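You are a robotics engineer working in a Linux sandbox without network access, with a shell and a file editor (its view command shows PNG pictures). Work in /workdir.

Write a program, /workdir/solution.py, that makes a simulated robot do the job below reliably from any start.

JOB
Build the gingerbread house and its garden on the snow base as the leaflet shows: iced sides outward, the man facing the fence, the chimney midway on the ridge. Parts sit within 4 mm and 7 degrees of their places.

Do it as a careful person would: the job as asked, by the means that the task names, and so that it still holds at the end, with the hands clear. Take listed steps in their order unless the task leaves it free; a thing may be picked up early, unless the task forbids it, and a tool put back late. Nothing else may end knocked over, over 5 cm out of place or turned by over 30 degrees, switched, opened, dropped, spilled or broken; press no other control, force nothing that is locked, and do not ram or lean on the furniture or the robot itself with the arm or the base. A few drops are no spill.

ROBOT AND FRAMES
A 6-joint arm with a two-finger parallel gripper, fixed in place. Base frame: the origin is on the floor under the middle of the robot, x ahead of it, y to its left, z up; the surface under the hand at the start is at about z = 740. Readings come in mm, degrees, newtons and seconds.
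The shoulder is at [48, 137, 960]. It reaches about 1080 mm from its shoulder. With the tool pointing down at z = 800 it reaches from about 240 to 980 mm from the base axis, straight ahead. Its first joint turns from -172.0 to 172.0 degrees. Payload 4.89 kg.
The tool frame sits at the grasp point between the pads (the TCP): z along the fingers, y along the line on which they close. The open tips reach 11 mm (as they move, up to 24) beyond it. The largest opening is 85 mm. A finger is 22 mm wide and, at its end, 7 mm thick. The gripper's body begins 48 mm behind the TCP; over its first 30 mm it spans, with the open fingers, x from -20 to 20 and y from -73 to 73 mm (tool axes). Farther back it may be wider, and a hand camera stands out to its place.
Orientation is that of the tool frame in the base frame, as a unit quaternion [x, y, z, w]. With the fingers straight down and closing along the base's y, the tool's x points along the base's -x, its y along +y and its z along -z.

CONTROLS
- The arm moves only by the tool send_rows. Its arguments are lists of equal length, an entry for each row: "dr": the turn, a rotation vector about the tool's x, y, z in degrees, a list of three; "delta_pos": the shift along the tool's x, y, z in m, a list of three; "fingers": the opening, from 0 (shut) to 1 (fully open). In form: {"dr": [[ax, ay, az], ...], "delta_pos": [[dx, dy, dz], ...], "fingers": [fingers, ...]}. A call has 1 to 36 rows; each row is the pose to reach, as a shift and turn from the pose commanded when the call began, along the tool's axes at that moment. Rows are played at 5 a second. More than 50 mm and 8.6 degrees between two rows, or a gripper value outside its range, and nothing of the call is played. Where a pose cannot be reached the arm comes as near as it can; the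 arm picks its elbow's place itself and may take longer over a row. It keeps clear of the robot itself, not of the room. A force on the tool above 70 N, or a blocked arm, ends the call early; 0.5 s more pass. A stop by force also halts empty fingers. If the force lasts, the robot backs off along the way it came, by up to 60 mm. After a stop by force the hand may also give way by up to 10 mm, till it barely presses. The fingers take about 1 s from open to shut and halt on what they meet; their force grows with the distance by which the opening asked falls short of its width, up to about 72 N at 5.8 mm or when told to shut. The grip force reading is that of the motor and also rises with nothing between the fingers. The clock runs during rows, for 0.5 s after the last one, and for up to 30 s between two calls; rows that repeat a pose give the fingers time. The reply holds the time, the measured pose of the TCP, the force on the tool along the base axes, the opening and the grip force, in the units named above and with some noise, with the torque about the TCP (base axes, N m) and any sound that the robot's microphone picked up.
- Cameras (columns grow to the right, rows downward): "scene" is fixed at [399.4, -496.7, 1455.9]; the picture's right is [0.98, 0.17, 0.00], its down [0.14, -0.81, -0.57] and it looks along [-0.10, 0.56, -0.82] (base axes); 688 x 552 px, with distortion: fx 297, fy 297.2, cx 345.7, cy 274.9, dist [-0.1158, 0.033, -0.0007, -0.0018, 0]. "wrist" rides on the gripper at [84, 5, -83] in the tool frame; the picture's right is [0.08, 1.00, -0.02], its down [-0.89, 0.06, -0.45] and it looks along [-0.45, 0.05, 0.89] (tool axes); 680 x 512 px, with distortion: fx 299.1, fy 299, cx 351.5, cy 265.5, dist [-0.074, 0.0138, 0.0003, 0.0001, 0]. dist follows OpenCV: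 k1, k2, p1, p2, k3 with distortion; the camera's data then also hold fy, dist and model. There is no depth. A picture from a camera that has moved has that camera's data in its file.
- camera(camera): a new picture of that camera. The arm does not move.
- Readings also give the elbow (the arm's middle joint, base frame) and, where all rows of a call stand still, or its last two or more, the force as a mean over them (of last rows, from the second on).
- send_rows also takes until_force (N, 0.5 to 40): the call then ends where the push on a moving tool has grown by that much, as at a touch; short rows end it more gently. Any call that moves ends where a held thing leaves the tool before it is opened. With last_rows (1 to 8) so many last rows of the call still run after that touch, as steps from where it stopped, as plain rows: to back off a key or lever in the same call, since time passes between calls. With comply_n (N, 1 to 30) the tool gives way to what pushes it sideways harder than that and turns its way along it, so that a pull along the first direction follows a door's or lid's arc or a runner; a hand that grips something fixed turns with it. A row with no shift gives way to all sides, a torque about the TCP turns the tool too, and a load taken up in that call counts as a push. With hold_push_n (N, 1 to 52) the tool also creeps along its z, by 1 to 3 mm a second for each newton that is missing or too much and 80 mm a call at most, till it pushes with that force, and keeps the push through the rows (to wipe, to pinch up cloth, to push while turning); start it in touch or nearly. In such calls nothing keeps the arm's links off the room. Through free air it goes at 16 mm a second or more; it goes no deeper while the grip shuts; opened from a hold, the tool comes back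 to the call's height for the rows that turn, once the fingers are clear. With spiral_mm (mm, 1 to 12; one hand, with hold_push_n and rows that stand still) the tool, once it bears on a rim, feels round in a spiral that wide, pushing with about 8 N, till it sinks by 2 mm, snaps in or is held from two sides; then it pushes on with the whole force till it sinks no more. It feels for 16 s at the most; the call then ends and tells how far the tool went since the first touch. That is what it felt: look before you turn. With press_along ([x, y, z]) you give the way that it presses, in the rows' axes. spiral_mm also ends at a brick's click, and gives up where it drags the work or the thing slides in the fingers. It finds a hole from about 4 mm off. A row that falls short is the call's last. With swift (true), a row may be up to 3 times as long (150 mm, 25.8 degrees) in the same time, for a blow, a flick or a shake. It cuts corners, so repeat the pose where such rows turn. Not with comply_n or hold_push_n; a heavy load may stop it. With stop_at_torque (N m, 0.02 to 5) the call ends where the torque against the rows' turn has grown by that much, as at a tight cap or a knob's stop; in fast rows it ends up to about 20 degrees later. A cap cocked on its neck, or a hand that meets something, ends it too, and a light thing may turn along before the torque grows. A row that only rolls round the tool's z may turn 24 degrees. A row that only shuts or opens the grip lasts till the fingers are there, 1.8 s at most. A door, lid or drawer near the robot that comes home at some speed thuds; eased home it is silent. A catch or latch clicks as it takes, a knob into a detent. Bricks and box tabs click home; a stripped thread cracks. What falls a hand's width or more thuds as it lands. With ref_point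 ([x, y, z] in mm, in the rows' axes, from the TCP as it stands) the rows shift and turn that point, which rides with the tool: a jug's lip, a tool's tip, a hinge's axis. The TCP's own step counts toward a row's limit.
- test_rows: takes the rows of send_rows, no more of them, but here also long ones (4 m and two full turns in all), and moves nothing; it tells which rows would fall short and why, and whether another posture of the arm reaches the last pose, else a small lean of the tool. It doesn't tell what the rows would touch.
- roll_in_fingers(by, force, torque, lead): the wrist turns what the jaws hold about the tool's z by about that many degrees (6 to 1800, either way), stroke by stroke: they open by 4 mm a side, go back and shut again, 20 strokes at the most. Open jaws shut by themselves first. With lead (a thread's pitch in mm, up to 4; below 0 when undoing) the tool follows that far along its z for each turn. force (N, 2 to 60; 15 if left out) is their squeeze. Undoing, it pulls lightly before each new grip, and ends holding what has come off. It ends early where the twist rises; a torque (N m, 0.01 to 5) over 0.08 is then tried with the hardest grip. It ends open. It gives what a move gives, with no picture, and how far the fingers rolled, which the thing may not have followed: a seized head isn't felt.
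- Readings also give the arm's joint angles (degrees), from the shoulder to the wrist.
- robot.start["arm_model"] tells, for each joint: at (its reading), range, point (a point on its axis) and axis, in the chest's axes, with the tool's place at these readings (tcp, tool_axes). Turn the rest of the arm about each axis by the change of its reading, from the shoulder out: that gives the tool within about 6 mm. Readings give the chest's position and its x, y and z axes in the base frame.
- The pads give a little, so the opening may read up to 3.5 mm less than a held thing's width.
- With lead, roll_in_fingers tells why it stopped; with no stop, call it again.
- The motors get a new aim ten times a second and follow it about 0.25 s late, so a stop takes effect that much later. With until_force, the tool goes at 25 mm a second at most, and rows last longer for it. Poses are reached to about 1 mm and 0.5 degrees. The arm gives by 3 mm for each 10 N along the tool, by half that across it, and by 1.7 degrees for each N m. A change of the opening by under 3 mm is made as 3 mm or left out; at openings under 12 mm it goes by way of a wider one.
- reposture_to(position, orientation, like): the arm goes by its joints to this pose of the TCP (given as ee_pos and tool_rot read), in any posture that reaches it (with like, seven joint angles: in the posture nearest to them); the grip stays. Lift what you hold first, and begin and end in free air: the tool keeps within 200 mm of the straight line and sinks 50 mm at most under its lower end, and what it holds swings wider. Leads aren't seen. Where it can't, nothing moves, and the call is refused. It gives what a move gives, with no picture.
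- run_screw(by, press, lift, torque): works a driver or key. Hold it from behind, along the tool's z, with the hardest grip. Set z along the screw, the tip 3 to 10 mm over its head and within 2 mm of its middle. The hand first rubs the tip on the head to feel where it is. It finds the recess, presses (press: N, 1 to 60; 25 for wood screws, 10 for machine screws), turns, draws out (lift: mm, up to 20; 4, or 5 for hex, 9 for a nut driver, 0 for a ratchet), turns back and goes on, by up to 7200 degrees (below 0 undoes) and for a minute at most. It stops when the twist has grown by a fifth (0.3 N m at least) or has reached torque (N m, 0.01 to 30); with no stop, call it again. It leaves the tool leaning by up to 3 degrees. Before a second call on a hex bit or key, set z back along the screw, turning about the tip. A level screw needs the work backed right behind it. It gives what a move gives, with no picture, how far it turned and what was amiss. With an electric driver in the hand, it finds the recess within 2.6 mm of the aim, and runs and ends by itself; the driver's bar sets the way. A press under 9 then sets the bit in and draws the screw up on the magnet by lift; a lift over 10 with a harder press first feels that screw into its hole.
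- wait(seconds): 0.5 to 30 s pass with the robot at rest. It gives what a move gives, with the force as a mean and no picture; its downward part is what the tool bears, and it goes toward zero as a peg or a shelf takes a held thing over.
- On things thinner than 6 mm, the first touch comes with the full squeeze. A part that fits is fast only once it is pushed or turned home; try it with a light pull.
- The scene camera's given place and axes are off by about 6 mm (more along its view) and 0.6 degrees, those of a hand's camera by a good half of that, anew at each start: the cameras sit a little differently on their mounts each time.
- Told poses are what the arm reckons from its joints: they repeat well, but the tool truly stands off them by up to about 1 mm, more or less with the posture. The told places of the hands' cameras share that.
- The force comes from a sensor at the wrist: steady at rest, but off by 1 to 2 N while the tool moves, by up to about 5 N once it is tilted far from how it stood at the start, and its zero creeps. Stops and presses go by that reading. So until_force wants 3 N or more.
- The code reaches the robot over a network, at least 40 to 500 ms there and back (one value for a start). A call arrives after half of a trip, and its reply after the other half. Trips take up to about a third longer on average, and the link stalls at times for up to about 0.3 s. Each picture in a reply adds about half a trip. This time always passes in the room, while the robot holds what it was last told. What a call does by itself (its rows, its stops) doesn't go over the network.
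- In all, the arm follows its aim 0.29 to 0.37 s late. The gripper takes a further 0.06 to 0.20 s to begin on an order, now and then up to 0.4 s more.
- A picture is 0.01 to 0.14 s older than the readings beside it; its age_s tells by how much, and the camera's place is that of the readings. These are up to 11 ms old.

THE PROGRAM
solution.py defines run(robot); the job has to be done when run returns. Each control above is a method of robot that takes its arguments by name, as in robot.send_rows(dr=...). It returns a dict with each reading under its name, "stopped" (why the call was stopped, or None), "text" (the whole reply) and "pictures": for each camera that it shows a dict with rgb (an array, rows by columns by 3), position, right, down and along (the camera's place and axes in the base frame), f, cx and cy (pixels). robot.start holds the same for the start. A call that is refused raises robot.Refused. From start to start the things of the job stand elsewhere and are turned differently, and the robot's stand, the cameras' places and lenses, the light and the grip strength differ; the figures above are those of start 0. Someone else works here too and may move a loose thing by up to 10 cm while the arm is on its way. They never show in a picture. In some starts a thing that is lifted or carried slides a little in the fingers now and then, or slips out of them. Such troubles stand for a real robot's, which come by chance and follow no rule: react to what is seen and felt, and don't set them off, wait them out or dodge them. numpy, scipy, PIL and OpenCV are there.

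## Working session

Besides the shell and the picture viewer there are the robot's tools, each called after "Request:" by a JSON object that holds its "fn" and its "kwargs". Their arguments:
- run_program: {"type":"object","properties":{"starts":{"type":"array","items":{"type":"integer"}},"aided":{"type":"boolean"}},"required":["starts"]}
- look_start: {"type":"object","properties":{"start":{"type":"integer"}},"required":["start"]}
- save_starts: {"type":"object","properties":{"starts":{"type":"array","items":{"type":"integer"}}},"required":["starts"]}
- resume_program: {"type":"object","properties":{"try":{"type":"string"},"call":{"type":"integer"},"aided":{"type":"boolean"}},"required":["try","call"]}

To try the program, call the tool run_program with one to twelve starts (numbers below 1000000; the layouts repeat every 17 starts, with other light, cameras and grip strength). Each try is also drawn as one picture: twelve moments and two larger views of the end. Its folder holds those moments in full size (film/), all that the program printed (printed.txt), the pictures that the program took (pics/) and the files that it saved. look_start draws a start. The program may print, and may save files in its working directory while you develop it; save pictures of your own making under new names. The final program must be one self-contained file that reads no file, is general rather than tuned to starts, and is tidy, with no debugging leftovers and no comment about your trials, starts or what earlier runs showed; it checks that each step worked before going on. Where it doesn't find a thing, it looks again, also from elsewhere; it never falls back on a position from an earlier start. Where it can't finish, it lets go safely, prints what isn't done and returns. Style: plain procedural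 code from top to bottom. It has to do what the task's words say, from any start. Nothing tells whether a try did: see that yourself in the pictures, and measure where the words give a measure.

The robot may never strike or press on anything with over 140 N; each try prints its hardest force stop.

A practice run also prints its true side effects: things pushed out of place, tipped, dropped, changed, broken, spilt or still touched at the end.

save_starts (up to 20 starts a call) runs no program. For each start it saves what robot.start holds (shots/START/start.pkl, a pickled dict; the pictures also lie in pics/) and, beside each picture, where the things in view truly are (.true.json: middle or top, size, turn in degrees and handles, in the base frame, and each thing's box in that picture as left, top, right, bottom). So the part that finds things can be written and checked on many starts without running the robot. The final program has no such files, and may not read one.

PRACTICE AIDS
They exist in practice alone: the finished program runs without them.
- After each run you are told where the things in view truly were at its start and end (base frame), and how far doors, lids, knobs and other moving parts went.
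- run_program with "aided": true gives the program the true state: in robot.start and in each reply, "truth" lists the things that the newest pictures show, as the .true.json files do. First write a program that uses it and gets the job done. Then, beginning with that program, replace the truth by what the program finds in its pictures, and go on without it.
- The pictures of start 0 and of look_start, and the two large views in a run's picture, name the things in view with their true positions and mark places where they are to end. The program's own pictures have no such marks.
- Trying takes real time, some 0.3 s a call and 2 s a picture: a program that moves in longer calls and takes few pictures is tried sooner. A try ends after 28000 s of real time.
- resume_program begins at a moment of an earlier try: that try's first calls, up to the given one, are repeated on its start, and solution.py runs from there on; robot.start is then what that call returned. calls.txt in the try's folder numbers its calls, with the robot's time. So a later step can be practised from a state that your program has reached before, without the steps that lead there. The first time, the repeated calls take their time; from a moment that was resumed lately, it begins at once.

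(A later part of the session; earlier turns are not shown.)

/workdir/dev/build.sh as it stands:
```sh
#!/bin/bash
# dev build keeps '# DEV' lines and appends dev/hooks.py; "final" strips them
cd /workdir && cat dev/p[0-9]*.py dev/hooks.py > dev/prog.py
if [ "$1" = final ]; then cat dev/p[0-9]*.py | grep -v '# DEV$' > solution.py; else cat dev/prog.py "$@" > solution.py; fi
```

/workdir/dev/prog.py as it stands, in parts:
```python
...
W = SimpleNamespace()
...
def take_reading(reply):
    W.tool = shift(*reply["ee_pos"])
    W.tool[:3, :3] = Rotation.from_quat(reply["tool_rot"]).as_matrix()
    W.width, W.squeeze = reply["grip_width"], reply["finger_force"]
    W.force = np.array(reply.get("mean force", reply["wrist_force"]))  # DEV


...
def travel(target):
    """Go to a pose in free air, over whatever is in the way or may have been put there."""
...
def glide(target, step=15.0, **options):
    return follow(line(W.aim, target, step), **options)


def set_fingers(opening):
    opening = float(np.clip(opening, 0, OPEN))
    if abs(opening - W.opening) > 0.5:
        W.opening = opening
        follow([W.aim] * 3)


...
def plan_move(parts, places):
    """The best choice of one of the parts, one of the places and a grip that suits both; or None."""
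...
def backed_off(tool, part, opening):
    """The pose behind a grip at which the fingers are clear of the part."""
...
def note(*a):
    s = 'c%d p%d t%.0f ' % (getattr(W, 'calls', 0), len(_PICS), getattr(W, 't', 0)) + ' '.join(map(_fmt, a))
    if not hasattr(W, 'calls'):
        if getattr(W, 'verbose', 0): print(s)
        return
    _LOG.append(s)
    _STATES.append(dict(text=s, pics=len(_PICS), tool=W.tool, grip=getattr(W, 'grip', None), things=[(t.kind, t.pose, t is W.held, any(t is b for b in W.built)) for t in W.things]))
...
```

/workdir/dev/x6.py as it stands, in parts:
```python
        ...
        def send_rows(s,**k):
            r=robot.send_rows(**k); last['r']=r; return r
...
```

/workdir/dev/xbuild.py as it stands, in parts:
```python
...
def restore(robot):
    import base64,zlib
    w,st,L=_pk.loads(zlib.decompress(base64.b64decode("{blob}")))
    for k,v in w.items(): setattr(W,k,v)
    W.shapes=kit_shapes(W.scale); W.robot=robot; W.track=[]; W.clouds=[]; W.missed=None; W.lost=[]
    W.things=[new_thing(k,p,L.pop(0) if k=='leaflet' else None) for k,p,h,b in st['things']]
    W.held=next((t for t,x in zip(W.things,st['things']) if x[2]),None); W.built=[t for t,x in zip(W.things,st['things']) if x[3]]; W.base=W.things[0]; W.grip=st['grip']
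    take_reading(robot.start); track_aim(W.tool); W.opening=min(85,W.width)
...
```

```bash
cd /workdir && tail -8 runs/019_start224/log.txt; cat dev/p9_job.py
```

```text
c319 p58 t852 pop direct 20.92 1.80 19.10 1.90
c323 p59 t858 pop direct 20.92 2.20 18.30 4.10
c327 p60 t864 pop direct 20.92 2.20 17.90 6.00
c331 p61 t870 pop direct 20.92 2.80 18.30 4.80
c334 p62 t875 REPLY stopped in row 3: the held thing left the tool; the commanded pose is  {} [0.8 -0.4 0.6]
c335 p62 t876 pop direct 20.92 2.80 18.30 0.00
c339 p63 t882 pop direct 20.92 3.50 17.60 0.60
c343 p64 t888 pop direct 20.92 4.50 16.80 1.60


# ---------------------------------------------------------------- finding things again

SEEN = 0.25


def carry(things, move):
    for thing in things:
        thing.pose = move @ thing.pose


def check_place(group, pictures, radius, yaws=(0,), spread=ON_TABLE):
    """Fit things anew near where they are thought to be. True if they are seen there."""
    score, move = best_fit(group, pictures, radius, yaws, spread)
    note("check", group[0].kind, score, six(inv(group[0].pose) @ move @ group[0].pose))  # DEV
    if score > SEEN:
        carry(W.built if group[0] is W.base else group, move)
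    return score > SEEN


def relocate(group):
    """Find a rack or the base again, with what stands in it, after it has been moved."""
    if not check_place(group, look_at(middle_of(group[0]), 350, 3), 120, range(-40, 41, 4)):
        raise Trouble(f"the {group[0].kind} is gone")


def rack_group(part):
    """The rack that a part stands in, followed by all that stands in it; or nothing."""
    for rack in W.things:
        group = [thing for thing in W.things if rack.kind in RACKED and thing.kind in FLAT
                 and distance_to(rack, [thing.pose[:3, 3]])[0] < 0]
        if len(without(group, [part])) < len(group):
            return [rack, *group]
    return []


def seek(part):
    """Look for a part that is not where it was, first round there and then all over the table."""
    W.things = without(W.things, [part])
    known = list(W.things)
    pictures = look_at(np.r_[middle_of(part)[:2], W.table], 330, 4)
    note("SEEK", part.kind, six(part.pose), truth_gap(part))  # DEV
    W.things += find(part.kind, pictures) or []
    for found in without(W.things, known):
        note("FOUND", found.kind, six(found.pose), truth_gap(found))  # DEV
        return found
    raise Trouble(f"the {part.kind} is lost")


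# ---------------------------------------------------------------- taking a part

def backed_off(tool, part, opening):
    """The pose behind a grip at which the fingers are clear of the part."""
    for back in range(30, 111, 10):
        pose = tool @ shift(z=-back)
        if clearance(pose, opening, [part]) > 14:
            break
    return pose


def roomiest_opening(tool, width):
    """The opening that keeps the fingers farthest both from the part and from its neighbours."""
    openings = np.minimum(width + np.array([SLACK, 12, 18]), OPEN)
    return max(openings, key=lambda opening: clearance(tool, opening, W.things) + opening / 100)


def close_on(kind, width):
    """Close the fingers; on a soft sweet, by tries and only as hard as needed. True if they meet something."""
    if is_round(kind):
        for squeeze in (1.6, 2.4, 3.4, 4.6):
            set_fingers(width + 3)
            set_fingers(width - squeeze)
            take_reading(W.robot.wait(seconds=0.5))
            note("soft", squeeze, W.width, W.squeeze)  # DEV
            if W.squeeze > 2.8:
                break
    else:
        set_fingers(width - 4.5)
    return W.squeeze > 0.6 and max(1.5, width - 6) < W.width < width + 3


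def pick(plan):
    part = plan.part
    on_part = inv(part.pose) @ plan.start @ plan.grip
    opening = roomiest_opening(part.pose @ on_part, plan.width)
    ready = backed_off(part.pose @ on_part, part, opening)
    pictures = pictures_from([arm_coords(ready @ shift(-10, 40, -25))], opening)
    set_fingers(opening)
    travel(ready)
    pictures.append(take_picture())
    group = rack_group(part)
    if group and not check_place(group, pictures, 12):
        relocate(group)
        raise Trouble(f"the {group[0].kind} has been moved")
    upright = part.pose[2, 2] > 0.999
    if not check_place([part], pictures, 4 if group else 12, spread=ON_TABLE if upright else ANYHOW):
        W.missed = part
        raise Trouble(f"the {part.kind} is not where it was")
    note("before", truth_gap(part))  # DEV
    grasp = part.pose @ on_part
    ready = backed_off(grasp, part, opening)
    if glide(ready @ shift(z=8)) and glide(grasp, until_force=6):
        if close_on(part.kind, plan.width):
            note("gripped", plan.width, W.width, W.squeeze, six(inv(grasp) @ W.tool))  # DEV
            W.held, W.grip, W.held_width = part, plan.grip @ inv(grasp) @ W.tool, W.width
            if glide(shift(z=18) @ grasp, until_force=20) and glide(shift(z=32) @ grasp):
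                return
            raise Trouble(f"the {part.kind} did not come up")
    note("blocked", W.force, W.width, six(inv(grasp) @ W.tool))  # DEV
    set_fingers(opening)
    glide(ready)
    raise Trouble(f"the fingers did not get hold of the {part.kind}")


def still_held():
    return W.squeeze > 0.6 and W.width > 0.65 * W.held_width


def check_grip(picture):
    if not still_held():
        raise Trouble(f"the {W.held.kind} slipped out")
    move, share = refine([W.held], [picture], (3, 0.3, 3, 0.3, 3, 0.3), W.things, W.tool @ shift(z=10))
    note("in hand", share, six(shift(z=-10) @ inv(W.tool) @ move @ W.tool @ shift(z=10)), W.width, truth_gap(W.held))  # DEV


# ---------------------------------------------------------------- setting a part in

def engagement(kind):
    """How far a part goes from its first touch till it is home."""
    return {"roof": 14, "upper tree": 55}.get(kind, 12) * W.scale


def last_slide(kind):
    """How much of its way a part may slide by itself, where the fingertips can't follow."""
    return 4.0 if "gumdrop" in kind else 7.0 if kind == "upper tree" else 0.0


def let_go():
    """Open the fingers and draw them back from the held part."""
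    part, W.held = W.held, None
    part.pose = W.tool @ inv(W.grip)
    set_fingers(roomiest_opening(W.aim, W.held_width))
    glide(backed_off(W.aim, part, W.opening))


HOVER = 24.0


def touch_down(place):
    """Lower the held part toward a place till it meets something. Returns how far short it is."""
    gentle = is_round(W.held.kind) or W.held.kind == "chimney"
    glide(place @ shift(z=-6) @ W.grip, 3, until_force=3.5 if gentle else 9)
    if not still_held():
        raise Trouble(f"the {W.held.kind} slipped out")
    note("left", six(inv(place) @ W.tool @ inv(W.grip)), W.force)  # DEV
    return (inv(place) @ W.tool @ inv(W.grip))[2, 3]


def feel_slide(place, short):
    """Touch the base beside a place, to tell how far the held part has slid down in the fingers."""
    rim = shift(z=engagement(W.held.kind))
    beside = max((place @ shift(y=side) @ rim for side in (-6, 6)),
                 key=lambda pose: room_at(pose @ shift(z=10) @ W.grip))
    way = [pose @ shift(z=short + 5) @ W.grip for pose in (place @ rim, beside)]
    follow([way[0], way[0], way[1]])
    slide = touch_down(beside)
    note("SLID", slide)  # DEV
    follow([way[1], way[1], way[0]])
    W.grip = shift(z=max(slide, 0)) @ W.grip


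def push_home(place):
    """Lower the held part into its place by touch. True if it went all the way."""
    kind = W.held.kind
    allowed = {"chimney": 20, "upper tree": 30, "roof": 6}.get(kind, 2.5 + last_slide(kind))
    short = touch_down(place)
    if short > allowed and kind not in ("chimney", "upper tree", "roof"):
        feel_slide(place, short)
        short = touch_down(place)
    if short > allowed and (kind in FLAT or kind == "roof"):
        follow([W.aim] * 5, hold_push_n=9, spiral_mm=4, press_along=(-place[:3, 2] @ W.aim[:3, :3]).tolist())
        short = (inv(place) @ W.tool @ inv(W.grip))[2, 3]
        note("SPIRAL", short)  # DEV
    return short <= allowed and still_held()


def set_in(on_base):
    """Carry the held part to a place, given in the base's frame, and set it in."""
    above = on_base @ shift(z=engagement(W.held.kind) + HOVER)
    for _ in range(3):
        asides = [W.base.pose @ above @ shift(x, y, 6) @ W.grip
                  for x, y in ((0, 0), (4, 0), (-4, 0), (0, 4), (0, -4))]
        travel(max(asides, key=lambda pose: min(4, room_at(pose))))
        picture = take_picture()
        check_grip(picture)
        if not check_place([W.base], [picture], 4, spread=(2, 2, 0.2, 0, 0, 0.5)):
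            relocate([W.base])
            continue
        glide(W.base.pose @ above @ W.grip)
        if push_home(W.base.pose @ on_base):
            return
        glide(W.base.pose @ above @ W.grip)
    raise Trouble(f"the {W.held.kind} did not go into its place")


def set_down(pose):
    """Stand or lay the held part on the table and let go of it."""
    travel(shift(z=HOVER) @ pose @ W.grip)
    check_grip(take_picture())
    glide(shift(z=-4) @ pose @ W.grip, 3, until_force=4)
    W.grip = inv(pose) @ W.tool
    let_go()


def is_home(part, place):
    """Look at a part from two sides. True if it is seen in its place."""
    pictures = [take_picture(), *pictures_from([arm_coords(W.aim @ shift(-10, 50, -25))], W.opening)]
    part.pose = place
    seen = check_place([part], pictures, 2, spread=(2, 2, 1, 2, 2, 2))
    distance = norm(middle_of(part) - apply(place, part.middle))
    note("placed", part.kind, seen, distance, truth_gap(new_thing(part.kind, place)))  # DEV
    return seen and distance < 3.5 and gap(part.pose, place)[1] < 6


# ---------------------------------------------------------------- the job

def park(part):
    """Move a part to a free spot where it can be gripped better. False if it can't be gripped."""
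    for places in parking_places(part):
        plan = plan_move([part], places)
        if plan:
            note("== PARK", part.kind, plan.cost, arm_coords(plan.start @ plan.grip)[3:], arm_coords(plan.end @ plan.grip)[3:])  # DEV
            pick(plan)
            set_down(plan.end)
            return True
    return False


def clear_the_way(steps):
    """Move aside a loose part that the steps before its own would box in. True if there is none."""
    for index, (kind, _) in enumerate(steps):
        earlier = [new_thing(other, W.base.pose @ place) for other, place in steps[:index]]
        for part in W.things:
            if part.kind == kind and distance_to(W.base, [middle_of(part)])[0] < 90 and not rack_group(part):
                things, choices = without(W.things, [part]) + earlier, stances(kind, [part.pose])
                if all(best_stance(choices, grip, width, things, 10 - firmness)[0] is None
                       for firmness, grip, width in grips_for(kind, W.scale)) and park(part):
                    return False
    return True


def move_one(kind, on_base):
    """Bring a part to its place, or to where it can be gripped better. True once it is in."""
    if W.missed:
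        part, W.missed = W.missed, None
        seek(part)
    spares = [thing for thing in without(W.things, W.built) if thing.kind == kind]
    if not spares:
        return False
    plan = plan_move(spares, [W.base.pose @ on_base @ shift(z=last_slide(kind))])
    if not plan:
        if not any(map(park, spares)):
            raise Trouble(f"there is no way to grip the {kind}")
        return False
    note("==", kind, plan.cost, apply(plan.grip, [0, 0, 24.5]) / W.scale, arm_coords(plan.start @ plan.grip)[3:], arm_coords(plan.end @ plan.grip)[3:])  # DEV
    on_base_as_held = inv(W.base.pose) @ plan.end @ shift(z=-last_slide(kind))
    pick(plan)
    set_in(on_base_as_held)
    let_go()
    if not is_home(plan.part, W.base.pose @ on_base):
        note("TROUBLE not seen home")  # DEV
    plan.part.pose = W.base.pose @ on_base
    W.built.append(plan.part)
    return True


def free_the_hand():
    """After a trouble, put down what is still held, or note that it has slipped out."""
    if W.held and still_held():
        for places in parking_places(W.held):
            pose, _ = best_stance(stances(W.held.kind, places), W.grip, W.held_width, surroundings())
            if pose is not None:
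                return set_down(pose)
    elif W.held:
        W.held.pose = W.tool @ inv(W.grip)
        W.missed, W.held = W.held, None


def persist(step, *details):
    """Work at a step till it is done, through troubles. False if it does not come off."""
    for _ in range(5):
        try:
            free_the_hand()
            if not W.held and step(*details):
                return True
        except Trouble as trouble:
            print(f"Trying again, as {trouble}.")
            note("TROUBLE", trouble)  # DEV
    return False


def run(robot):
    W.robot, W.opening, W.held, W.missed = robot, OPEN, None, None
    W.table, W.mount_error, W.white = 740.0, np.eye(4), np.array([215.0, 208.0, 195.0])
    W.things, W.built, W.clouds, W.track, W.clutter = [], [], [], [], np.zeros(GRID.shape[:2])
    take_reading(robot.start)
    track_aim(W.tool)
    W.mount = inv(W.tool) @ take_picture().told
    find_all(["wall rack", "figure rack", "roof", "roof", "chimney", "pop", "pop",
              "red gumdrop", "yellow gumdrop", "purple gumdrop"], find_base())
    W.spots = [thing.pose[:2, 3] for thing in W.things if thing.kind != "leaflet"]
    note("found", W.scale, six(W.base.pose), six(W.mount_error), len(W.spots))  # DEV
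    for rack in [thing for thing in W.things if thing.kind in RACKED]:
        study_rack(rack)
    persist(clear_the_way, leaflet_steps())
    for kind, on_base in leaflet_steps():
        if not persist(move_one, kind, on_base):
            W.missed = None
            note("FAILED", kind)  # DEV
            if W.held:
                return
    look_at(W.base.pose[:3, 3], 330, 4)
    note("end")  # DEV
```

```bash
cd /workdir && cat dev/p8_plan.py dev/p6_travel.py
```

```text
# ---------------------------------------------------------------- grips

# Where a flat part can be pinched by its edges: x, z, the slant of the closing line, and the width.
PEG_X, PEG_Z = on_slope(52.5, 8)
PEGS = [(PEG_X * side, PEG_Z, SLOPE * side, 13.4) for side in (-1, 1)]
PINCHES = {"window gable": PEGS, "door gable": PEGS,
           "side wall": [(x, 35, 90, 70) for x in (-30, 0, 30)],
           "fence": [(0, 29, 0, 64)],
           "man": [(0, 45.5, 0, 48.4), (0, 64, 0, 20)],
           "lower tree": [(0, 57.5, 0, 32.6), (0, 40, 0, 45)],
           "upper tree": [(0, 40, 0, 32), (0, 22.3, 0, 45)]}


def edge_grips(kind):
    """Grips for a flat part that lies on a face: the fingertips stop short of that face."""
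    for (x, z, slant, width), face, lean in product(PINCHES.get(kind, []), (90, 270), (45, 60, 90, 120, 135)):
        frame = shift(x * W.scale, 0, z * W.scale) @ turn(y=slant) @ turn(z=face)
        corner = shift(W.shapes[kind][0].bounds[0, 2] + 1.5) @ turn(y=lean)
        yield 6.0, frame @ corner @ shift(11 * np.sign(90 - lean)) @ DOWN, width


def face_grips(kind, spin):
    """Grips on the two faces of a part or of its knob, cap or ball; a wide, centred hold costs least."""
    handle = new_thing(kind, np.eye(4), [W.shapes[kind][kind in ("roof", "chimney")]])
    frame = shift(*handle.middle) @ turn(z=spin)
    half = abs(apply(inv(frame), edge_points(handle.shape))).max(axis=0)
    face = disc_of_shifts(norm(half), max(1.0, half.max() / 20), np.eye(3)[::2])
    face = face[distance_to(handle, apply(frame, face + (0, half[1] - 0.5, 0))) < 0.1]
    tips = disc_of_shifts(norm(half) + 8, 2.5 + half.max() / 14, np.eye(3)[::2])
    if is_round(kind):
        face = face[abs(face[:, 0]) < 0.1][3:-3]
    body = apply(inv(frame), edge_points(W.shapes[kind]))
    body = body[abs(body[:, 1]) > half[1] + 1.5]
    for lean, tip in product(range(-75, 76, 15), tips):
        fingers = shift(*tip) @ turn(y=lean) @ DOWN
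        across, _, along = ((face - tip) @ fingers[:3, :3]).T
        touched = (abs(across) < 9.5) & (along < -1) & (along > -37)
        if touched.sum() < min(3, len(face)) or along[abs(across) < 20].min() < -45:
            continue
        beside = (body - tip) @ fingers[:3, :3]
        if ((abs(beside[:, 0]) < 13 + 9 * (beside[:, 2] < -36)) & (beside[:, 2] < 2)).any():
            continue
        patch = np.c_[across, along][touched]
        spread = norm(patch - patch.mean(axis=0)).mean() + (3 if is_round(kind) else 0.5)
        lever = half[0] + abs(face[touched, 0].mean())
        cost = 0.5 * lever / spread + (patch[:, 0].mean() / 6) ** 2 + 8 / (1 - patch[:, 1].mean())
        yield cost + abs(lean) / 40, frame @ fingers, 2 * half[1]


@lru_cache(maxsize=None)
def grips_for(kind, scale):
    """Ways to hold a part, the firmest first: a cost, the tool's pose on the part, and the width."""
    grips = list(edge_grips(kind))
    for rank, spin in enumerate({"roof": (90, 0), "chimney": (0, 90)}.get(kind, (0,))):
        grips += [(cost + rank, tips, width) for cost, tips, width in face_grips(kind, spin)]
    found = []
    for (cost, tips, width), side in product(grips, (0, 180)):
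        tool = tips @ turn(z=side) @ shift(z=-tip_reach(width))
        foot_hidden = is_round(kind) and tool[2, 0] > 0.4
        found.append((cost + 3 * foot_hidden, tool, width))
    return sorted(found, key=lambda grip: grip[0])


# ---------------------------------------------------------------- planning a move

SLACK = 8.0
UP = np.array([0.0, 0.0, 1.0])


def twins(kind, pose):
    """The poses in which a part looks as in this one; a lying round part keeps its y axis level."""
    if is_round(kind) and abs(pose[2, 2]) > 0.9:
        return [pose @ turn(z=angle) for angle in range(0, 360, 15)]
    if is_round(kind):
        pose = pose @ turn(z=atand(pose[2, 1], pose[2, 0]))
    one_sided = kind in ("window gable", "door gable", "side wall", "man", "roof")
    return [pose] if one_sided else [pose, pose @ turn(z=180)]


def stances(kind, poses):
    """Poses at which a part may be taken or left, with costs. Far off, it may rock in its slot."""
    found = [(0.0, twin) for pose in poses for twin in twins(kind, pose)]
    for _, pose in list(found):
        outward = pose[:2, 3] - SHOULDER[:2]
        if kind in FLAT and pose[2, 2] > 0.99 and norm(outward) > 870:
            found.append((2.0, pose @ turn(x=3 * np.sign(outward @ pose[:2, 1]))))
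    return found


def pose_cost(tool, width, way_out, things, limit=np.inf):
    """How awkward it is to grip or let go at a pose and to move the part along way_out."""
    if tool[2, 2] > -0.3:
        return np.inf
    coords = arm_coords(tool)
    cost = (3 * (1 + tool[2, 2]) + max(0, abs(coords[5]) - 150) / 15
            + max(0, norm(forearm_end(coords)) - 780) / 15)
    room = ROOMY
    for pose in (tool, tool @ shift(z=-45), shift(*35 * way_out) @ tool,
                 tool @ shift(z=-20), shift(*15 * way_out) @ tool):
        if cost + max(0, 7 / room - 0.7) >= limit or not reachable(pose):
            return np.inf
        room = min(room, clearance(pose, min(OPEN, width + SLACK), things))
        if room < 1:
            return np.inf
    return cost + max(0, 7 / room - 0.7)


def best_stance(choices, grip, width, things, limit=np.inf, straight_up=True):
    """The cheapest of some stances for a grip, and its cost, if that is under the limit."""
    best = None
    for extra, pose in choices:
        cost = extra + pose_cost(pose @ grip, width, UP if straight_up else pose[:3, 2], things, limit - extra)
        if cost < limit:
            best, limit = pose, cost
    return best, limit


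def plan_move(parts, places):
    """The best choice of one of the parts, one of the places and a grip that suits both; or None."""
    kind, best, least = parts[0].kind, None, 30.0
    ends = stances(kind, places)
    for (firmness, grip, width), part in product(grips_for(kind, W.scale), parts):
        if best and firmness > (best.firmness + least) / 2:
            break
        things = without(W.things, [part])
        start, taking = best_stance(stances(kind, [part.pose]), grip, width, things, least - firmness)
        if start is not None:
            end, putting = best_stance(ends, grip, width, things, least - firmness - taking, kind != "roof")
            if end is not None:
                least = firmness + taking + putting
                best = SimpleNamespace(part=part, grip=grip, width=width, start=start, end=end,
                                       cost=least, firmness=firmness)
    return best


def parking_places(part):
    """For each way in which a part rests, the handiest first, poses for it on a free spot of the table."""
    def merit(spot):
        ring = np.c_[np.r_[arc(30, *spot), arc(70, *spot)], np.full(40, W.table + 5)]
        room = min(distance_to(thing, [(*spot, W.table + 5)])[0] for thing in without(W.things, [part]))
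        return min(room, 130) - 100 * W.clutter[cells_of(ring)].any() - abs(norm(spot - SHOULDER[:2]) - 570) / 8

    spot = max((a + (b - a) * part_way for a, b, part_way in product(W.spots, W.spots, (0.25, 0.5))), key=merit)
    frame = shift(*spot) @ turn(z=bearing(spot))
    for rest in resting_poses(part.kind):
        centred = shift(*-apply(rest, part.middle)[:2]) @ rest
        yield [frame @ turn(z=yaw) @ centred for yaw in (range(0, 360, 45) if rest[2, 2] > 0.9 else (-40, 40))]


def leaflet_steps():
    """The parts in the leaflet's order, each with its place in the base's own frame."""
    def at(x, y, yaw=0, z=0.0):
        return shift(x * W.scale, y * W.scale, (BASE_FLOOR + z) * W.scale) @ turn(z=yaw)

    roof_x, roof_z = on_slope(42.5, 0)
    return [("window gable", at(0, HOUSE_Y + 55, 180)),
            *[("side wall", at(51.5 * side, HOUSE_Y, 90 * side)) for side in (-1, 1)],
            ("door gable", at(0, HOUSE_Y - 55)),
            *[("roof", at(roof_x * side, HOUSE_Y, 90 * side, roof_z) @ turn(x=SLOPE)) for side in (-1, 1)],
            ("chimney", at(0, HOUSE_Y, 0, APEX + 7 / cosd(SLOPE) - 11.4)),
            *[("lower tree", at(108 * side, HOUSE_Y)) for side in (-1, 1)],
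            *[("upper tree", at(108 * side, HOUSE_Y, 90, 17.5)) for side in (-1, 1)],
            *[(colour + " gumdrop", at(*hole)) for colour, hole in GUMDROP_HOLES.items()],
            *[("pop", at(*hole)) for hole in POP_HOLES],
            ("man", at(88, -52)),
            *[("fence", at(58 * side, -102)) for side in (-1, 1)]]


# ---------------------------------------------------------------- keeping clear

class Trouble(Exception):
    """A step did not work."""


ROOMY = 25.0
NO_LOAD = np.empty((0, 3))


def arm_points(tool):
    """Points along the wrist's links and the forearm."""
    coords = arm_coords(tool)
    end = forearm_end(coords)
    bend = np.clip((norm(end) ** 2 + UPPER_ARM ** 2 - FOREARM ** 2) / (2 * norm(end) * UPPER_ARM), -1, 1)
    rise = atand(end[1], end[0]) + np.degrees(np.arccos(bend))
    corners = apply(shift(*SHOULDER) @ turn(z=coords[0]), [
        (UPPER_ARM * cosd(rise), 0, UPPER_ARM * sind(rise)), (end[0], 0, end[1]), (end[0], WRIST_SIDE, end[1])])
    corners = np.r_[corners, apply(tool, [(0, 0, -HAND_LENGTH), (0, 0, -200)])]
    return np.linspace(corners[:-1], corners[1:], 9).reshape(-1, 3)


def clearance(tool, width, things, load=NO_LOAD):
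    """How far the arm, the hand and a load, as points in the tool's frame, stay from everything."""
    points, room = hand_points(round(width))
    links = arm_points(tool)
    points = np.r_[apply(tool, points), links, apply(tool, load)]
    room = np.r_[room, np.full(len(links), 68.0), np.zeros(len(load))]
    height = points[:, 2] - room - W.table
    least = min(ROOMY, height.min(), max(3.0, (height - W.clutter[cells_of(points)]).min()))
    for thing in things:
        near = norm(points - middle_of(thing)) < room + (thing.radius + max(least, 0))
        if near.any():
            least = min(least, (distance_to(thing, points[near]) - room[near]).min())
    return least


def surroundings():
    return without(W.things, [W.held])


def load_points():
    return apply(inv(W.grip), edge_points(W.held.shape)) if W.held else NO_LOAD


# ---------------------------------------------------------------- getting about

def sweep(start, end):
    """Poses that take the arm evenly from one set of arm coordinates to another."""
    for count in range(1, 300):
        poses = [arm_pose(within_reach(coords)) for coords in np.linspace(start, end, count + 1)]
        steps = (gap(a, b) for a, b in zip(poses, poses[1:]))
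        if all(distance < 42 and angle < 8 for distance, angle in steps):
            return poses[1:] + poses[-1:]
    raise Trouble("there is no smooth way there")


def room_at(pose):
    return clearance(pose, max(W.width, W.opening), surroundings(), load_points())


def lead_out(pose):
    """Poses from this one to where the arm can rise freely: back along the tool, if need be."""
    ways = []
    for back in (0, 40, 80):
        poses = [pose @ shift(z=-step) for step in range(0, back + 1, 20)]
        rising = [shift(z=rise) @ poses[-1] for rise in range(15, 151, 15)]
        if reachable(poses[-1]) or not back:
            ways.append((min(10, *map(room_at, poses + rising)) - back / 50, poses))
    return max(ways, key=lambda way: way[0])[1]


def travel(target):
    """Go to a pose in free air, over whatever is in the way or may have been put there."""
    leaving, arriving = lead_out(W.aim), lead_out(target)[::-1]
    start, end = arm_coords(leaving[-1]), arm_coords(arriving[0])
    tightest = min(map(room_at, leaving + arriving))
    lowest = max(start[2], end[2])
    if norm(W.aim[:2, 3] - target[:2, 3]) > 70:
        hanging = max(30, *(-(load_points() @ pose[2, :3]).min(initial=0) for pose in (W.aim, target)))
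        lowest = max(lowest, W.table + 60 + hanging)
    ways = []
    for height in np.arange(lowest, max(lowest, W.table + 430) + 1, 30):
        corners = [start, *[np.r_[coords[:2], height, coords[3:]] for coords in (start, end)], end]
        legs = [sweep(a, b) if abs(a - b).max() > 0.1 else [] for a, b in zip(corners, corners[1:])]
        up, over, down = (min(map(room_at, leg), default=ROOMY) for leg in legs)
        if min(up, over, down) > min(tightest - 1, 1.5):
            ways.append((min(over, 20) + min(up, down, 8), leaving[1:] + sum(legs, []) + arriving))
            if over >= (20 if len(legs[1]) > 3 else 0.8 * tightest):
                break
    if not ways:
        raise Trouble("there is no free way for the arm")
    if not follow(max(ways, key=lambda way: way[0])[1]):
        raise Trouble("the arm was stopped on its way")


def glide(target, step=15.0, **options):
    return follow(line(W.aim, target, step), **options)


def set_fingers(opening):
    opening = float(np.clip(opening, 0, OPEN))
    if abs(opening - W.opening) > 0.5:
        W.opening = opening
        follow([W.aim] * 3)


# ---------------------------------------------------------------- looking

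def take_picture():
    hand = new_thing("hand", W.tool, hand_shape(round(W.width))[:-1])
    if W.held:
        W.held.pose = W.tool @ inv(W.grip)
    return as_picture(W.robot.camera(camera="wrist")["pictures"]["wrist"], hand)


def view_of(point, distance, pitch, roll, spin):
    """Arm coordinates from which the hand's camera sees a point past the fingers."""
    spot = apply(W.mount, distance * unit(np.array([0, -0.15, 1])))
    coords = np.array([bearing(point), 600, 900, pitch, roll, spin], float)
    for _ in range(8):
        miss = apply(turn(z=-coords[0]), point - apply(arm_pose(coords), spot))
        coords[:3] += atand(miss[1], norm((point - SHOULDER)[:2])), miss[0], miss[2]
    return coords


def roomy_pose(coords):
    """The nearest pose, inward and upward, at which the hand has ample room; or None."""
    for back in range(0, 161, 20):
        pose = arm_pose(within_reach(np.add(coords, [0, -0.6 * back, back, 0, 0, 0])))
        if reachable(pose) and clearance(pose, OPEN, surroundings(), load_points()) >= ROOMY:
            return pose
    return None


def pictures_from(views, opening=OPEN):
    pictures = []
    for pose in map(roomy_pose, views):
        if pose is not None:
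            travel(pose)
            if not W.held:
                set_fingers(opening)
            pictures.append(take_picture())
    return pictures


def scan(swings, radius, pitch=0):
    """Take pairs of pictures from high up, and note their depth points."""
    for swing in swings:
        for left in pictures_from([(swing, radius, W.table + 330, pitch, 0, 0)]):
            travel(shift(*40 * left.told[:3, 0]) @ W.aim)
            W.clouds.append((left, *depth_points(left, take_picture())))
    W.things = [thing for thing in W.things if thing.kind != "leaflet"] + find_leaflets(W.clouds)
    W.heights = height_map(W.clouds)
    update_clutter()


def look_at(point, distance=230, count=2):
    spin = float(np.clip(arm_coords(W.tool)[5], -150, 150))
    leans = [(5, -12), (5, 12), (25, 0), (-15, 0)][:count]
    return pictures_from([view_of(point, distance, pitch, roll, spin) for pitch, roll in leans])


# ---------------------------------------------------------------- the survey

BASE_VIEWS = ((300, 0, 0, 0), (280, 22, 0, 0), (250, 0, -20, 80), (250, 15, 0, 160),
              (250, -20, 0, 0), (250, 0, 20, -80), (250, 0, 0, -160))


def best_plate(pictures):
    plates = [plate for picture in pictures for plate in white_plates(picture)]
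    return max(plates, key=lambda plate: plate[0])[1:] if plates else None


def find_base():
    """Scan the table, find the base and set the camera right by it."""
    plate = best_plate([as_picture(W.robot.camera(camera="scene")["pictures"]["scene"])])
    middle = bearing((plate[0] if plate else W.tool)[:3, 3])
    for aside in (0, 50, -50):
        scan(middle + aside + np.array([-65, -38, -11, 16]), 430)
        scan(middle + aside + np.array([28, 10, -8, -26, -44, -62]), 750)
        pictures = [cloud[0] for cloud in W.clouds]
        plate = best_plate(pictures)
        if plate:
            pose, scale = plate
            pictures += pictures_from([view_of(apply(pose, (0, 0, 40)), *view) for view in BASE_VIEWS])
            fits = [calibrate(pose @ turn(z=half_turn), scale, pictures) for half_turn in (0, 180)]
            share, pose, scale, seat = max(fits, key=lambda fit: fit[0])
            if share > 0.58:
                W.mount_error, W.scale, W.table, W.shapes = seat, scale, pose[2, 3], kit_shapes(scale)
                W.base = new_thing("base", pose)
                W.white = measure_white(pictures)
                W.things, W.built = [W.base, *find_leaflets(W.clouds)], [W.base]
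                W.heights = height_map(W.clouds)
                update_clutter()
                return pictures
    raise Trouble("the snow base was not found")


def find(kind, pictures):
    """A further thing of that kind, as its group, or None. Doubtful places get a close look."""
    fits = candidates(kind, pictures)
    scores = [fit[0] for fit in fits] + [0, 0]
    note("find", kind, scores[:3], fits[0][1][0].pose[:3, 3] if fits else "")  # DEV
    if scores[0] > 0.33 and scores[0] - scores[1] > 0.27:
        return fits[0][1]
    closer = []
    for score, group in fits[:3]:
        if score > max(0.12, scores[0] - 0.27):
            spot = apply(group[0].pose, np.multiply(SPOTS[kind][2], W.scale))
            views = look_at(spot, 200 + SPOTS[kind][1], 3)
            closer += [fit_at(kind, rest, spot[:2], views) for rest in likely_poses(kind)]
    score, group = max(closer, key=lambda fit: fit[0], default=(0, None))
    note("closer", [fit[0] for fit in closer])  # DEV
    return group if score > 0.35 else None


def find_all(kinds, pictures):
    """Add things of these kinds to the known ones, looking from elsewhere for those not seen."""
    missing = list(kinds)
    swings = bearing(W.base.pose[:3, 3]) + np.arange(-80, 51, 18)
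    for further in ([], [(swing, 760, W.table + 260, 25, 0, 160) for swing in swings],
                    [(swing, 400, W.table + 260, -10, 0, 0) for swing in swings[::-1]]):
        if missing:
            pictures = pictures + pictures_from(further)
        for kind in list(missing):
            group = find(kind, pictures)
            if group:
                W.things += group
                missing.remove(kind)
                update_clutter()
```

```bash
cd /workdir
cat dev/t21.py; cat dev/xbuild.py; cat dev/odd.py; cd dev; python - <<'E'
import re,glob
rows=[]
for f in sorted(glob.glob('../runs/018_*/log.txt')):
    g=[tuple(map(float,l.split('gripped')[1].split()[:3])) for l in open(f) if ' gripped ' in l]
    g=[x for x in g if x[0]<8]
    print(f[-11:-8],' '.join('%.1f>%.1f:%.0f'%(w-4.5,r,F) for w,r,F in g))
E
```

```text
from data import *
import re
for name in sys.argv[1:]:
    S=load_try(name); out=[]; soft=''
    for s in S['states']:
        t=s['text'].split()
        if '==' in t: kind=''.join(x[:2] for x in t[4:7] if x[0].isalpha())
        if 'soft' in t: out.append('(%s %s>%s/%s)'%(kind,t[4][:3],t[5][:-1],t[6][:-1]))
        elif 'gripped' in t and not out[-1:][0:1]==None and not (out and out[-1][0]=='(' and kind in out[-1]): out.append('%s %s/%s'%(kind,t[5][:-1],t[6][:-3]))
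    print(name,round(W.scale,3),' '.join(out)[:900])
# xbuild.py TRY CALL extra.py : solution.py = prog + restore() of the state logged at/before CALL + extra
from data import *
import base64,zlib,subprocess
S=load_try(sys.argv[1]); call=int(sys.argv[2])
st=[s for s in S['states'] if int(s['text'].split()[0][1:])<=call][-1]; print(st['text'][:100])
blob=base64.b64encode(zlib.compress(pickle.dumps((S['W'],st,S['leaflets'])))).decode()
open('/workdir/tmp/restore.py','w').write(f'''
def restore(robot):
    import base64,zlib
    w,st,L=_pk.loads(zlib.decompress(base64.b64decode("{blob}")))
    for k,v in w.items(): setattr(W,k,v)
    W.shapes=kit_shapes(W.scale); W.robot=robot; W.track=[]; W.clouds=[]; W.missed=None; W.lost=[]
    W.things=[new_thing(k,p,L.pop(0) if k=='leaflet' else None) for k,p,h,b in st['things']]
    W.held=next((t for t,x in zip(W.things,st['things']) if x[2]),None); W.built=[t for t,x in zip(W.things,st['things']) if x[3]]; W.base=W.things[0]; W.grip=st['grip']
    take_reading(robot.start); track_aim(W.tool); W.opening=min(85,W.width)
''')
subprocess.run(['/workdir/dev/build.sh','tmp/restore.py','dev/'+sys.argv[3]])
import sys,re,glob
# prints only the unusual lines of logs
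for pat in sys.argv[1:]:
  for d in sorted(glob.glob(f'/workdir/runs/{pat}*')):
    print('#####',d.split('/')[-1]); head=None; last=''
    for l in open(d+'/log.txt'):
        l=l.rstrip(); odd=False
        if l==last: continue
        last=l
        if ' == ' in l:
            head=l; odd='PARK' in l
        m=re.search(r'T\[(\S+) (\S+) (\S+)\]/(\S+)',l)
        if m:
            v=[abs(float(x)) for x in m.groups()]; odd|=max(v[:3])>2.6 or v[3]>2
        if re.search('TROUBLE|FAILED|CRASH|FOUND|closer|Error|SLID',l): odd=True
        if 'REPLY' in l and 'sank and bears' not in l: odd=True
        m=re.search(r'check [a-z ]+ (\d\.\d\d)',l)
        if m and float(m.group(1))<0.28: odd=True
        if 'placed' in l and 'False' in l: odd=True
        if odd:
            if head and head!=l: print(head[:110])
            head=None; print('   ',l[:190])
215 2.7>6.8:30 2.7>5.9:31 2.7>6.8:14 2.7>6.8:32 1.7>5.6:34 1.7>5.6:34 1.7>5.6:34 1.7>5.6:33 2.7>6.5:30 2.7>6.8:15 2.7>5.6:29
218 2.0>4.4:49 2.0>3.7:47 2.0>3.7:47 2.0>4.4:48 1.1>5.1:50 1.1>4.8:50 1.1>4.8:50 1.1>4.8:49 2.0>4.1:49 2.0>4.8:50 2.0>4.1:48
219 2.9>4.1:56 2.9>6.7:27 2.9>6.7:26 2.9>6.3:25 1.9>3.3:62 1.9>3.3:61 1.9>3.0:61 1.9>3.7:29 2.9>5.5:56 2.9>7.0:28 2.9>5.2:56
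220 2.7>3.5:71 2.7>4.8:78 2.7>4.8:78 2.7>3.2:77 1.7>2.9:76 1.7>2.9:77 1.7>3.2:77 1.7>2.9:77 2.7>6.7:65 2.7>6.4:74 2.7>6.1:73
221 2.0>6.0:23 2.0>5.7:22 2.0>5.7:22 2.0>6.0:23 1.1>3.9:21 1.1>3.6:20 1.1>3.9:21 1.1>4.5:21
222 2.1>6.0:36 2.1>6.0:36 2.1>6.4:36 2.1>6.0:36 1.1>4.8:34 1.1>4.4:34 1.1>4.4:35 1.1>4.0:34 2.1>6.0:36 2.1>5.6:35 2.1>6.0:36
223 2.9>6.8:44 2.9>5.5:47 2.9>6.8:21 2.9>7.2:22 1.8>4.3:49 1.8>4.3:49 1.8>4.3:48 1.8>4.3:49 2.9>6.8:45 2.9>4.8:44 2.9>6.5:20
224 2.2>3.5:67 2.2>3.9:68 2.2>3.9:68 2.2>3.9:67 1.2>4.3:69 1.2>4.3:69 1.2>3.5:68 1.2>3.9:68 2.2>2.7:68 2.2>4.3:69 2.2>4.3:64
225 2.8>3.2:49 2.8>6.8:21 2.8>6.8:22 2.8>4.8:19 1.8>4.8:52 1.8>4.8:53 1.8>4.8:53 1.8>4.8:53 2.8>4.8:47 2.8>7.1:24 2.8>5.6:47
226 2.9>6.8:32 2.9>5.3:32 2.9>6.8:15 2.9>6.8:33 1.8>5.3:35 1.8>5.3:35 1.8>5.3:35 1.8>5.6:36 2.9>6.8:16 2.9>7.1:32 2.9>7.1:33
```

```bash
cd /workdir && cat > dev/x10.py <<'E'
def _run(robot):
    restore(robot)
    def fing(vals):
        W.opening=vals[-1]; n=len(vals)
        r=robot.send_rows(dr=[[0,0,0]]*n,delta_pos=[[0,0,0]]*n,fingers=[v/85 for v in vals]); take_reading(r); return r
    r=fing([0]*3); note('shut',r['grip_width'],r['finger_force']); r=robot.wait(seconds=1); note('shut',r['grip_width'],r['finger_force']); fing([25])
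    sets={'lower tree':[(1.0,1.0,1.5,1.5),(2,2,2)],'upper tree':[(1.5,2.5,2.5),(1.2,2.9,2.9)],'fence':[(1,1.5,2,2),(2.5,2.5,2.5)],'man':[(3,3,3)],'side wall':[(1.5,2,2),(2.5,2.5)],'door gable':[(3.3,3.3)],'window gable':[(2,2,2)]}
    for part in W.things:
        if not sets.get(part.kind): continue
        plan=plan_move([part],[part.pose])
        if not plan: continue
        g=plan.start@plan.grip; w=plan.width; set_fingers(w+12)
        ready=backed_off(g,part,w+12); travel(ready); glide(g,until_force=6); out=[]
        for s in sets[part.kind].pop(0):
            r=fing([w-s]*3); r2=robot.wait(seconds=0.5); out.append((s,r['grip_width'],r['finger_force'],r2['finger_force'])); fing([w+12]*2)
        note(part.kind,w,out); glide(ready)
E
cd dev && python xbuild.py 018_start224 91 x10.py
```

```text
c91 p46 t222 == window gable 3.04 [0.0 0.0 79.8] [-0.0 0.0 77.7] [0.0 0.0 72.5]
```

Request:
{"fn": "resume_program", "kwargs": {"try": "018_start224", "call": 91, "aided": true}}

```text
start 224: the program ran to its end; ended at 491 s after 137 calls; force stops 0; side effects: house door broken; house man broken; picture: runs/020_start224/film.png
truly, at the start (base frame, mm): snow base middle [635.0, 328.0, 749.0], turned -52.0 degrees; window gable middle [587.0, 611.0, 801.0], turned 142.0 degrees; door gable middle [565.0, 582.0, 801.0], turned 142.0 degrees; side wall middle [542.0, 554.0, 778.0], turned 142.0 degrees; roof panel middle [383.0, 448.0, 751.0], turned -75.0 degrees; lower tree half middle [874.0, 244.0, 779.0], turned 130.0 degrees; upper tree half middle [927.0, 177.0, 778.0], turned -52.0 degrees; biscuit fence middle [817.0, 200.0, 765.0], turned 128.0 degrees; cake pop middle [704.0, -59.0, 748.0], turned 79.0 degrees; side wall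 middle [520.0, 525.0, 778.0], turned 142.0 degrees; roof panel middle [735.0, 104.0, 751.0], turned -42.0 degrees; lower tree half middle [846.0, 222.0, 779.0], turned 128.0 degrees; upper tree half middle [899.0, 154.0, 778.0], turned -52.0 degrees; biscuit fence middle [789.0, 177.0, 765.0], turned 128.0 degrees; cake pop middle [834.0, 15.0, 748.0], turned -32.0 degrees; gingerbread man middle [870.0, 132.0, 779.0], turned 128.0 degrees
truly, at the end (base frame, mm): snow base middle [635.0, 328.0, 749.0], turned -52.0 degrees; window gable middle [593.0, 619.0, 800.0], turned 142.0 degrees; door gable middle [581.0, 601.0, 796.0], turned 142.0 degrees; side wall middle [545.0, 557.0, 778.0], turned 142.0 degrees; roof panel middle [383.0, 448.0, 751.0], turned -75.0 degrees; lower tree half middle [872.0, 245.0, 779.0], turned 132.0 degrees; upper tree half middle [926.0, 179.0, 777.0], turned -47.0 degrees; biscuit fence middle [815.0, 192.0, 764.0], turned 132.0 degrees; cake pop middle [704.0, -59.0, 748.0], turned 79.0 degrees; side wall middle [522.0, 528.0, 778.0], turned 142.0 degrees; roof panel middle [735.0, 104.0, 751.0], turned -42.0 degrees; lower tree half middle [846.0, 221.0, 779.0], turned 132.0 degrees; upper tree half middle [911.0, 165.0, 776.0], turned -47.0 degrees; biscuit fence middle [793.0, 172.0, 765.0], turned 132.0 degrees; cake pop middle [834.0, 15.0, 748.0], turned -32.0 degrees; gingerbread man middle [888.0, 142.0, 776.0], turned 132.0 degrees
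real 282 cpu 9 troubles 0
```

```bash
cd /workdir && cat runs/020*/log.txt | cut -c1-300
```

```text
c1 p0 t226 shut 0.00 51.70
c2 p0 t228 shut 0.00 51.60
c15 p0 t256 side wall 6.70 ((1.50 4.70 61.80 61.70) (2 3.90 11.00 11.00) (2 3.90 10.90 10.80))
c24 p0 t275 side wall 6.70 ((2.50 6.20 14.40 14.30) (2.50 6.20 13.80 13.80))
c33 p0 t292 door gable 6.70 ((3.30 3.90 61.90 61.20) (3.30 3.10 66.90 66.10))
c45 p0 t313 window gable 6.70 ((2 3.90 0.10 0.00) (2 3.90 0.00 0.00) (2 3.50 0.10 0.10))
c60 p0 t342 fence 6.70 ((1 6.20 6.10 5.00) (1.50 6.20 10.30 10.00) (2 6.20 12.20 13.10) (2 6.20 14.20 13.70))
c72 p0 t364 fence 6.70 ((2.50 4.70 65.30 64.60) (2.50 3.90 11.10 11.00) (2.50 3.90 11.50 11.60))
c84 p0 t392 man 6.70 ((3 2.70 61.30 61.40) (3 2.70 67.00 67.00) (3 2.70 66.80 66.10))
c100 p0 t425 lower tree 5.74 ((1.00 5.50 13.30 13.00) (1.00 5.50 13.00 13.10) (1.50 5.50 13.50 12.80) (1.50 5.50 13.60 13.50))
c112 p0 t446 lower tree 5.74 ((2 3.90 0.00 0.10) (2 3.90 0.00 0.00) (2 3.50 0.10 0.10))
c124 p0 t469 upper tree 5.74 ((1.50 5.50 14.00 14.30) (2.50 4.30 67.80 66.80) (2.50 3.50 67.20 66.80))
c136 p0 t489 upper tree 5.74 ((1.20 5.50 12.60 13.00) (2.90 4.70 68.10 68.00) (2.90 2.00 0.30 0.00))
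```

```bash
cd /workdir
cat > dev/x11.py <<'E'
def _run(robot):
    restore(robot)
    def fing(vals):
        W.opening=vals[-1]; n=len(vals)
        r=robot.send_rows(dr=[[0,0,0]]*n,delta_pos=[[0,0,0]]*n,fingers=[v/85 for v in vals]); take_reading(r); return r
    for target in (5.0,15.0):
        for d in (3.1,3.5,4,5,6,7,8,9,10,11,12,13.5,15,17,20):
            out=[]
            for k in range(3):
                a=fing([target+d]*2); r=fing([target]*2); out.append((a['grip_width']-target-d,r['grip_width'],r['finger_force']))
            note(target,d,out)
    for target in (4.5,4,3.5,3,2.5,2,1.5,1):
        out=[]
        for k in range(3):
            a=fing([target+3.2]*2); r=fing([target]*2); out.append((a['grip_width']-target-3.2,r['grip_width'],r['finger_force']))
        note(target,out)
E
cd dev && python xbuild.py 018_start224 91 x11.py
```

```text
c91 p46 t222 == window gable 3.04 [0.0 0.0 79.8] [-0.0 0.0 77.7] [0.0 0.0 72.5]
```

Request:
{"fn": "resume_program", "kwargs": {"try": "018_start224", "call": 91, "aided": true}}

```text
start 224: the program ran to its end; ended at 599 s after 228 calls; force stops 0; side effects: none; picture: runs/021_start224/film.png
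truly, at the start (base frame, mm): snow base middle [635.0, 328.0, 749.0], turned -52.0 degrees; window gable middle [587.0, 611.0, 801.0], turned 142.0 degrees; door gable middle [565.0, 582.0, 801.0], turned 142.0 degrees; side wall middle [542.0, 554.0, 778.0], turned 142.0 degrees; roof panel middle [383.0, 448.0, 751.0], turned -75.0 degrees; lower tree half middle [874.0, 244.0, 779.0], turned 130.0 degrees; upper tree half middle [927.0, 177.0, 778.0], turned -52.0 degrees; biscuit fence middle [817.0, 200.0, 765.0], turned 128.0 degrees; cake pop middle [704.0, -59.0, 748.0], turned 79.0 degrees; side wall middle [520.0, 525.0, 778.0], turned 142.0 degrees; roof panel middle [735.0, 104.0, 751.0], turned -42.0 degrees; lower tree half middle [846.0, 222.0, 779.0], turned 128.0 degrees; upper tree half middle [899.0, 154.0, 778.0], turned -52.0 degrees; biscuit fence middle [789.0, 177.0, 765.0], turned 128.0 degrees; cake pop middle [834.0, 15.0, 748.0], turned -32.0 degrees; gingerbread man middle [870.0, 132.0, 779.0], turned 128.0 degrees
truly, at the end (base frame, mm): snow base middle [635.0, 328.0, 749.0], turned -52.0 degrees; window gable middle [587.0, 611.0, 801.0], turned 142.0 degrees; door gable middle [565.0, 582.0, 801.0], turned 142.0 degrees; side wall middle [542.0, 554.0, 778.0], turned 142.0 degrees; roof panel middle [383.0, 448.0, 751.0], turned -75.0 degrees; lower tree half middle [874.0, 244.0, 779.0], turned 130.0 degrees; upper tree half middle [927.0, 177.0, 778.0], turned -52.0 degrees; biscuit fence middle [817.0, 200.0, 765.0], turned 128.0 degrees; cake pop middle [704.0, -59.0, 748.0], turned 79.0 degrees; side wall middle [520.0, 525.0, 778.0], turned 142.0 degrees; roof panel middle [735.0, 104.0, 751.0], turned -42.0 degrees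; lower tree half middle [846.0, 222.0, 779.0], turned 128.0 degrees; upper tree half middle [899.0, 154.0, 778.0], turned -52.0 degrees; biscuit fence middle [789.0, 177.0, 765.0], turned 128.0 degrees; cake pop middle [834.0, 15.0, 748.0], turned -32.0 degrees; gingerbread man middle [870.0, 132.0, 779.0], turned 128.0 degrees
real 216 cpu 1 troubles 0
```

```bash
cd /workdir && cat runs/021*/log.txt | cut -c1-300 | sed 's/0 / /g; s/0)/)/g'
```

```text
c6 p t233 5.0 3.1 ((0.9 3.9 0.0) (0.5 4.3 0.0) (0.9 4.3 0.0))
c12 p t243 5.0 3.5 ((0.1 4.7 0.0) (0.9 4.3 0.0) (0.9 4.7 0.2))
c18 p t253 5.0 4 ((0.4 4.7 0.0) (-0.8 5.9 0.1) (0.8 4.7 0.1))
c24 p t263 5.0 5 ((-0.6 4.7 0.0) (-0.2 3.9 0.0) (0.1 4.3 0.0))
c3 p t273 5.0 6 ((-0.5 5.1 0.0) (0.3 3.9 0.1) (0.3 4.3 0.1))
c36 p t282 5.0 7 ((0.5 4.3 0.0) (-0.3 5.1 0.1) (0.1 4.3 0.1))
c42 p t292 5.0 8 ((0.7 5.1 0.1) (0.3 3.9 0.2) (0.3 4.3 0.1))
c48 p t302 5.0 9 ((0.4 4.7 0.0) (-0.3 5.1 0.0) (0.4 4.7 0.1))
c54 p t312 5.0 1 ((-0.2 5.5 0.1) (0.6 4.7 0.1) (-0.2 3.9 0.0))
c6 p t322 5.0 11 ((0.0 3.9 0.0) (0.0 3.9 0.2) (0.0 4.3 0.1))
c66 p t332 5.0 12 ((0.6 5.1 0.0) (0.2 3.9 0.1) (0.2 4.3 0.0))
c72 p t343 5.0 13.5 ((-0.2 4.7 0.0) (0.2 5.5 0.1) (-0.2 5.1 0.0))
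c78 p t353 5.0 15 ((0.3 4.3 0.1) (0.3 5.1 0.0) (-0.1 3.9 0.0))
c84 p t364 5.0 17 ((-0.2 4.3 0.0) (0.2 4.7 0.0) (-0.2 5.5 0.1))
c9 p t374 5.0 2 ((0.0 5.5 0.1) (-0.4 5.1 0.1) (0.4 4.3 0.0))
c96 p t383 15.0 3.1 ((0.2 14.4 0.1) (0.2 14.4 0.1) (0.2 14.4 0.0))
c102 p t391 15.0 3.5 ((-0.2 14.4 0.0) (-0.2 14.4 0.0) (-0.2 14.4 0.1))
c108 p t40 15.0 4 ((-0.7 14.4 0.1) (-0.7 14.4 0.0) (-0.7 14.4 0.1))
c114 p t409 15.0 5 ((-0.5 14.4 0.1) (-0.5 14.4 0.1) (-0.5 14.4 0.0))
c12 p t419 15.0 6 ((-0.7 14.4 0.1) (-0.7 14.4 0.1) (-0.7 14.4 0.0))
c126 p t428 15.0 7 ((-0.6 14.4 0.1) (-0.6 14.4 0.1) (-0.6 14.4 0.1))
c132 p t438 15.0 8 ((-0.8 14.4 0.1) (-0.8 14.4 0.1) (-0.8 14.4 0.0))
c138 p t447 15.0 9 ((-0.2 14.4 0.0) (-0.2 14.4 0.1) (-0.2 14.4 0.0))
c144 p t458 15.0 1 ((-0.4 14.4 0.0) (-0.4 14.4 0.0) (-0.4 14.4 0.1))
c15 p t468 15.0 11 ((-0.3 14.4 0.1) (-0.3 14.4 0.0) (-0.3 14.4 0.1))
c156 p t478 15.0 12 ((-0.5 14.4 0.1) (-0.5 14.4 0.1) (0.7 14.4 0.1))
c162 p t488 15.0 13.5 ((0.0 14.4 0.1) (0.0 14.4 0.0) (0.0 14.4 0.1))
c168 p t499 15.0 15 ((-0.4 14.4 0.0) (-0.4 14.4 0.1) (-0.4 14.4 0.0))
c174 p t509 15.0 17 ((-0.4 14.4 0.0) (-0.4 14.4 0.0) (-0.4 14.4 0.1))
c18 p t52 15.0 2 ((0.5 14.4 0.0) (0.5 14.4 0.1) (0.5 14.4 0.0))
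c186 p t53 4.5 ((-0.7 4.3 0.0) (-0.7 3.9 0.1) (0.9 5.1 0.0))
c192 p t54 4 ((-0.6 3.5 0.1) (-0.2 4.7 0.1) (0.2 3.1 0.1))
c198 p t55 3.5 ((-0.1 2.7 0.2) (-0.8 3.9 0.1) (-0.8 2.7 0.1))
c204 p t56 3 ((-0.7 3.1 0.0) (0.0 3.5 0.1) (0.8 2.3 0.0))
c21 p t57 2.5 ((-0.6 2.0 0.0) (0.2 1.6 0.0) (-0.6 1.6 0.0))
c216 p t58 2 ((-0.1 1.6 0.0) (-0.5 8.6 1.1) (-0.1 10.9 0.1))
c222 p t589 1.5 ((0.4 0.0 51.2) (-0.8 0.0 57.7) (-0.8 0.0 57.5))
c228 p t599 1 ((-0.3 0.0 57.6) (-0.3 0.0 57.7) (-0.3 0.0 57.5))
```

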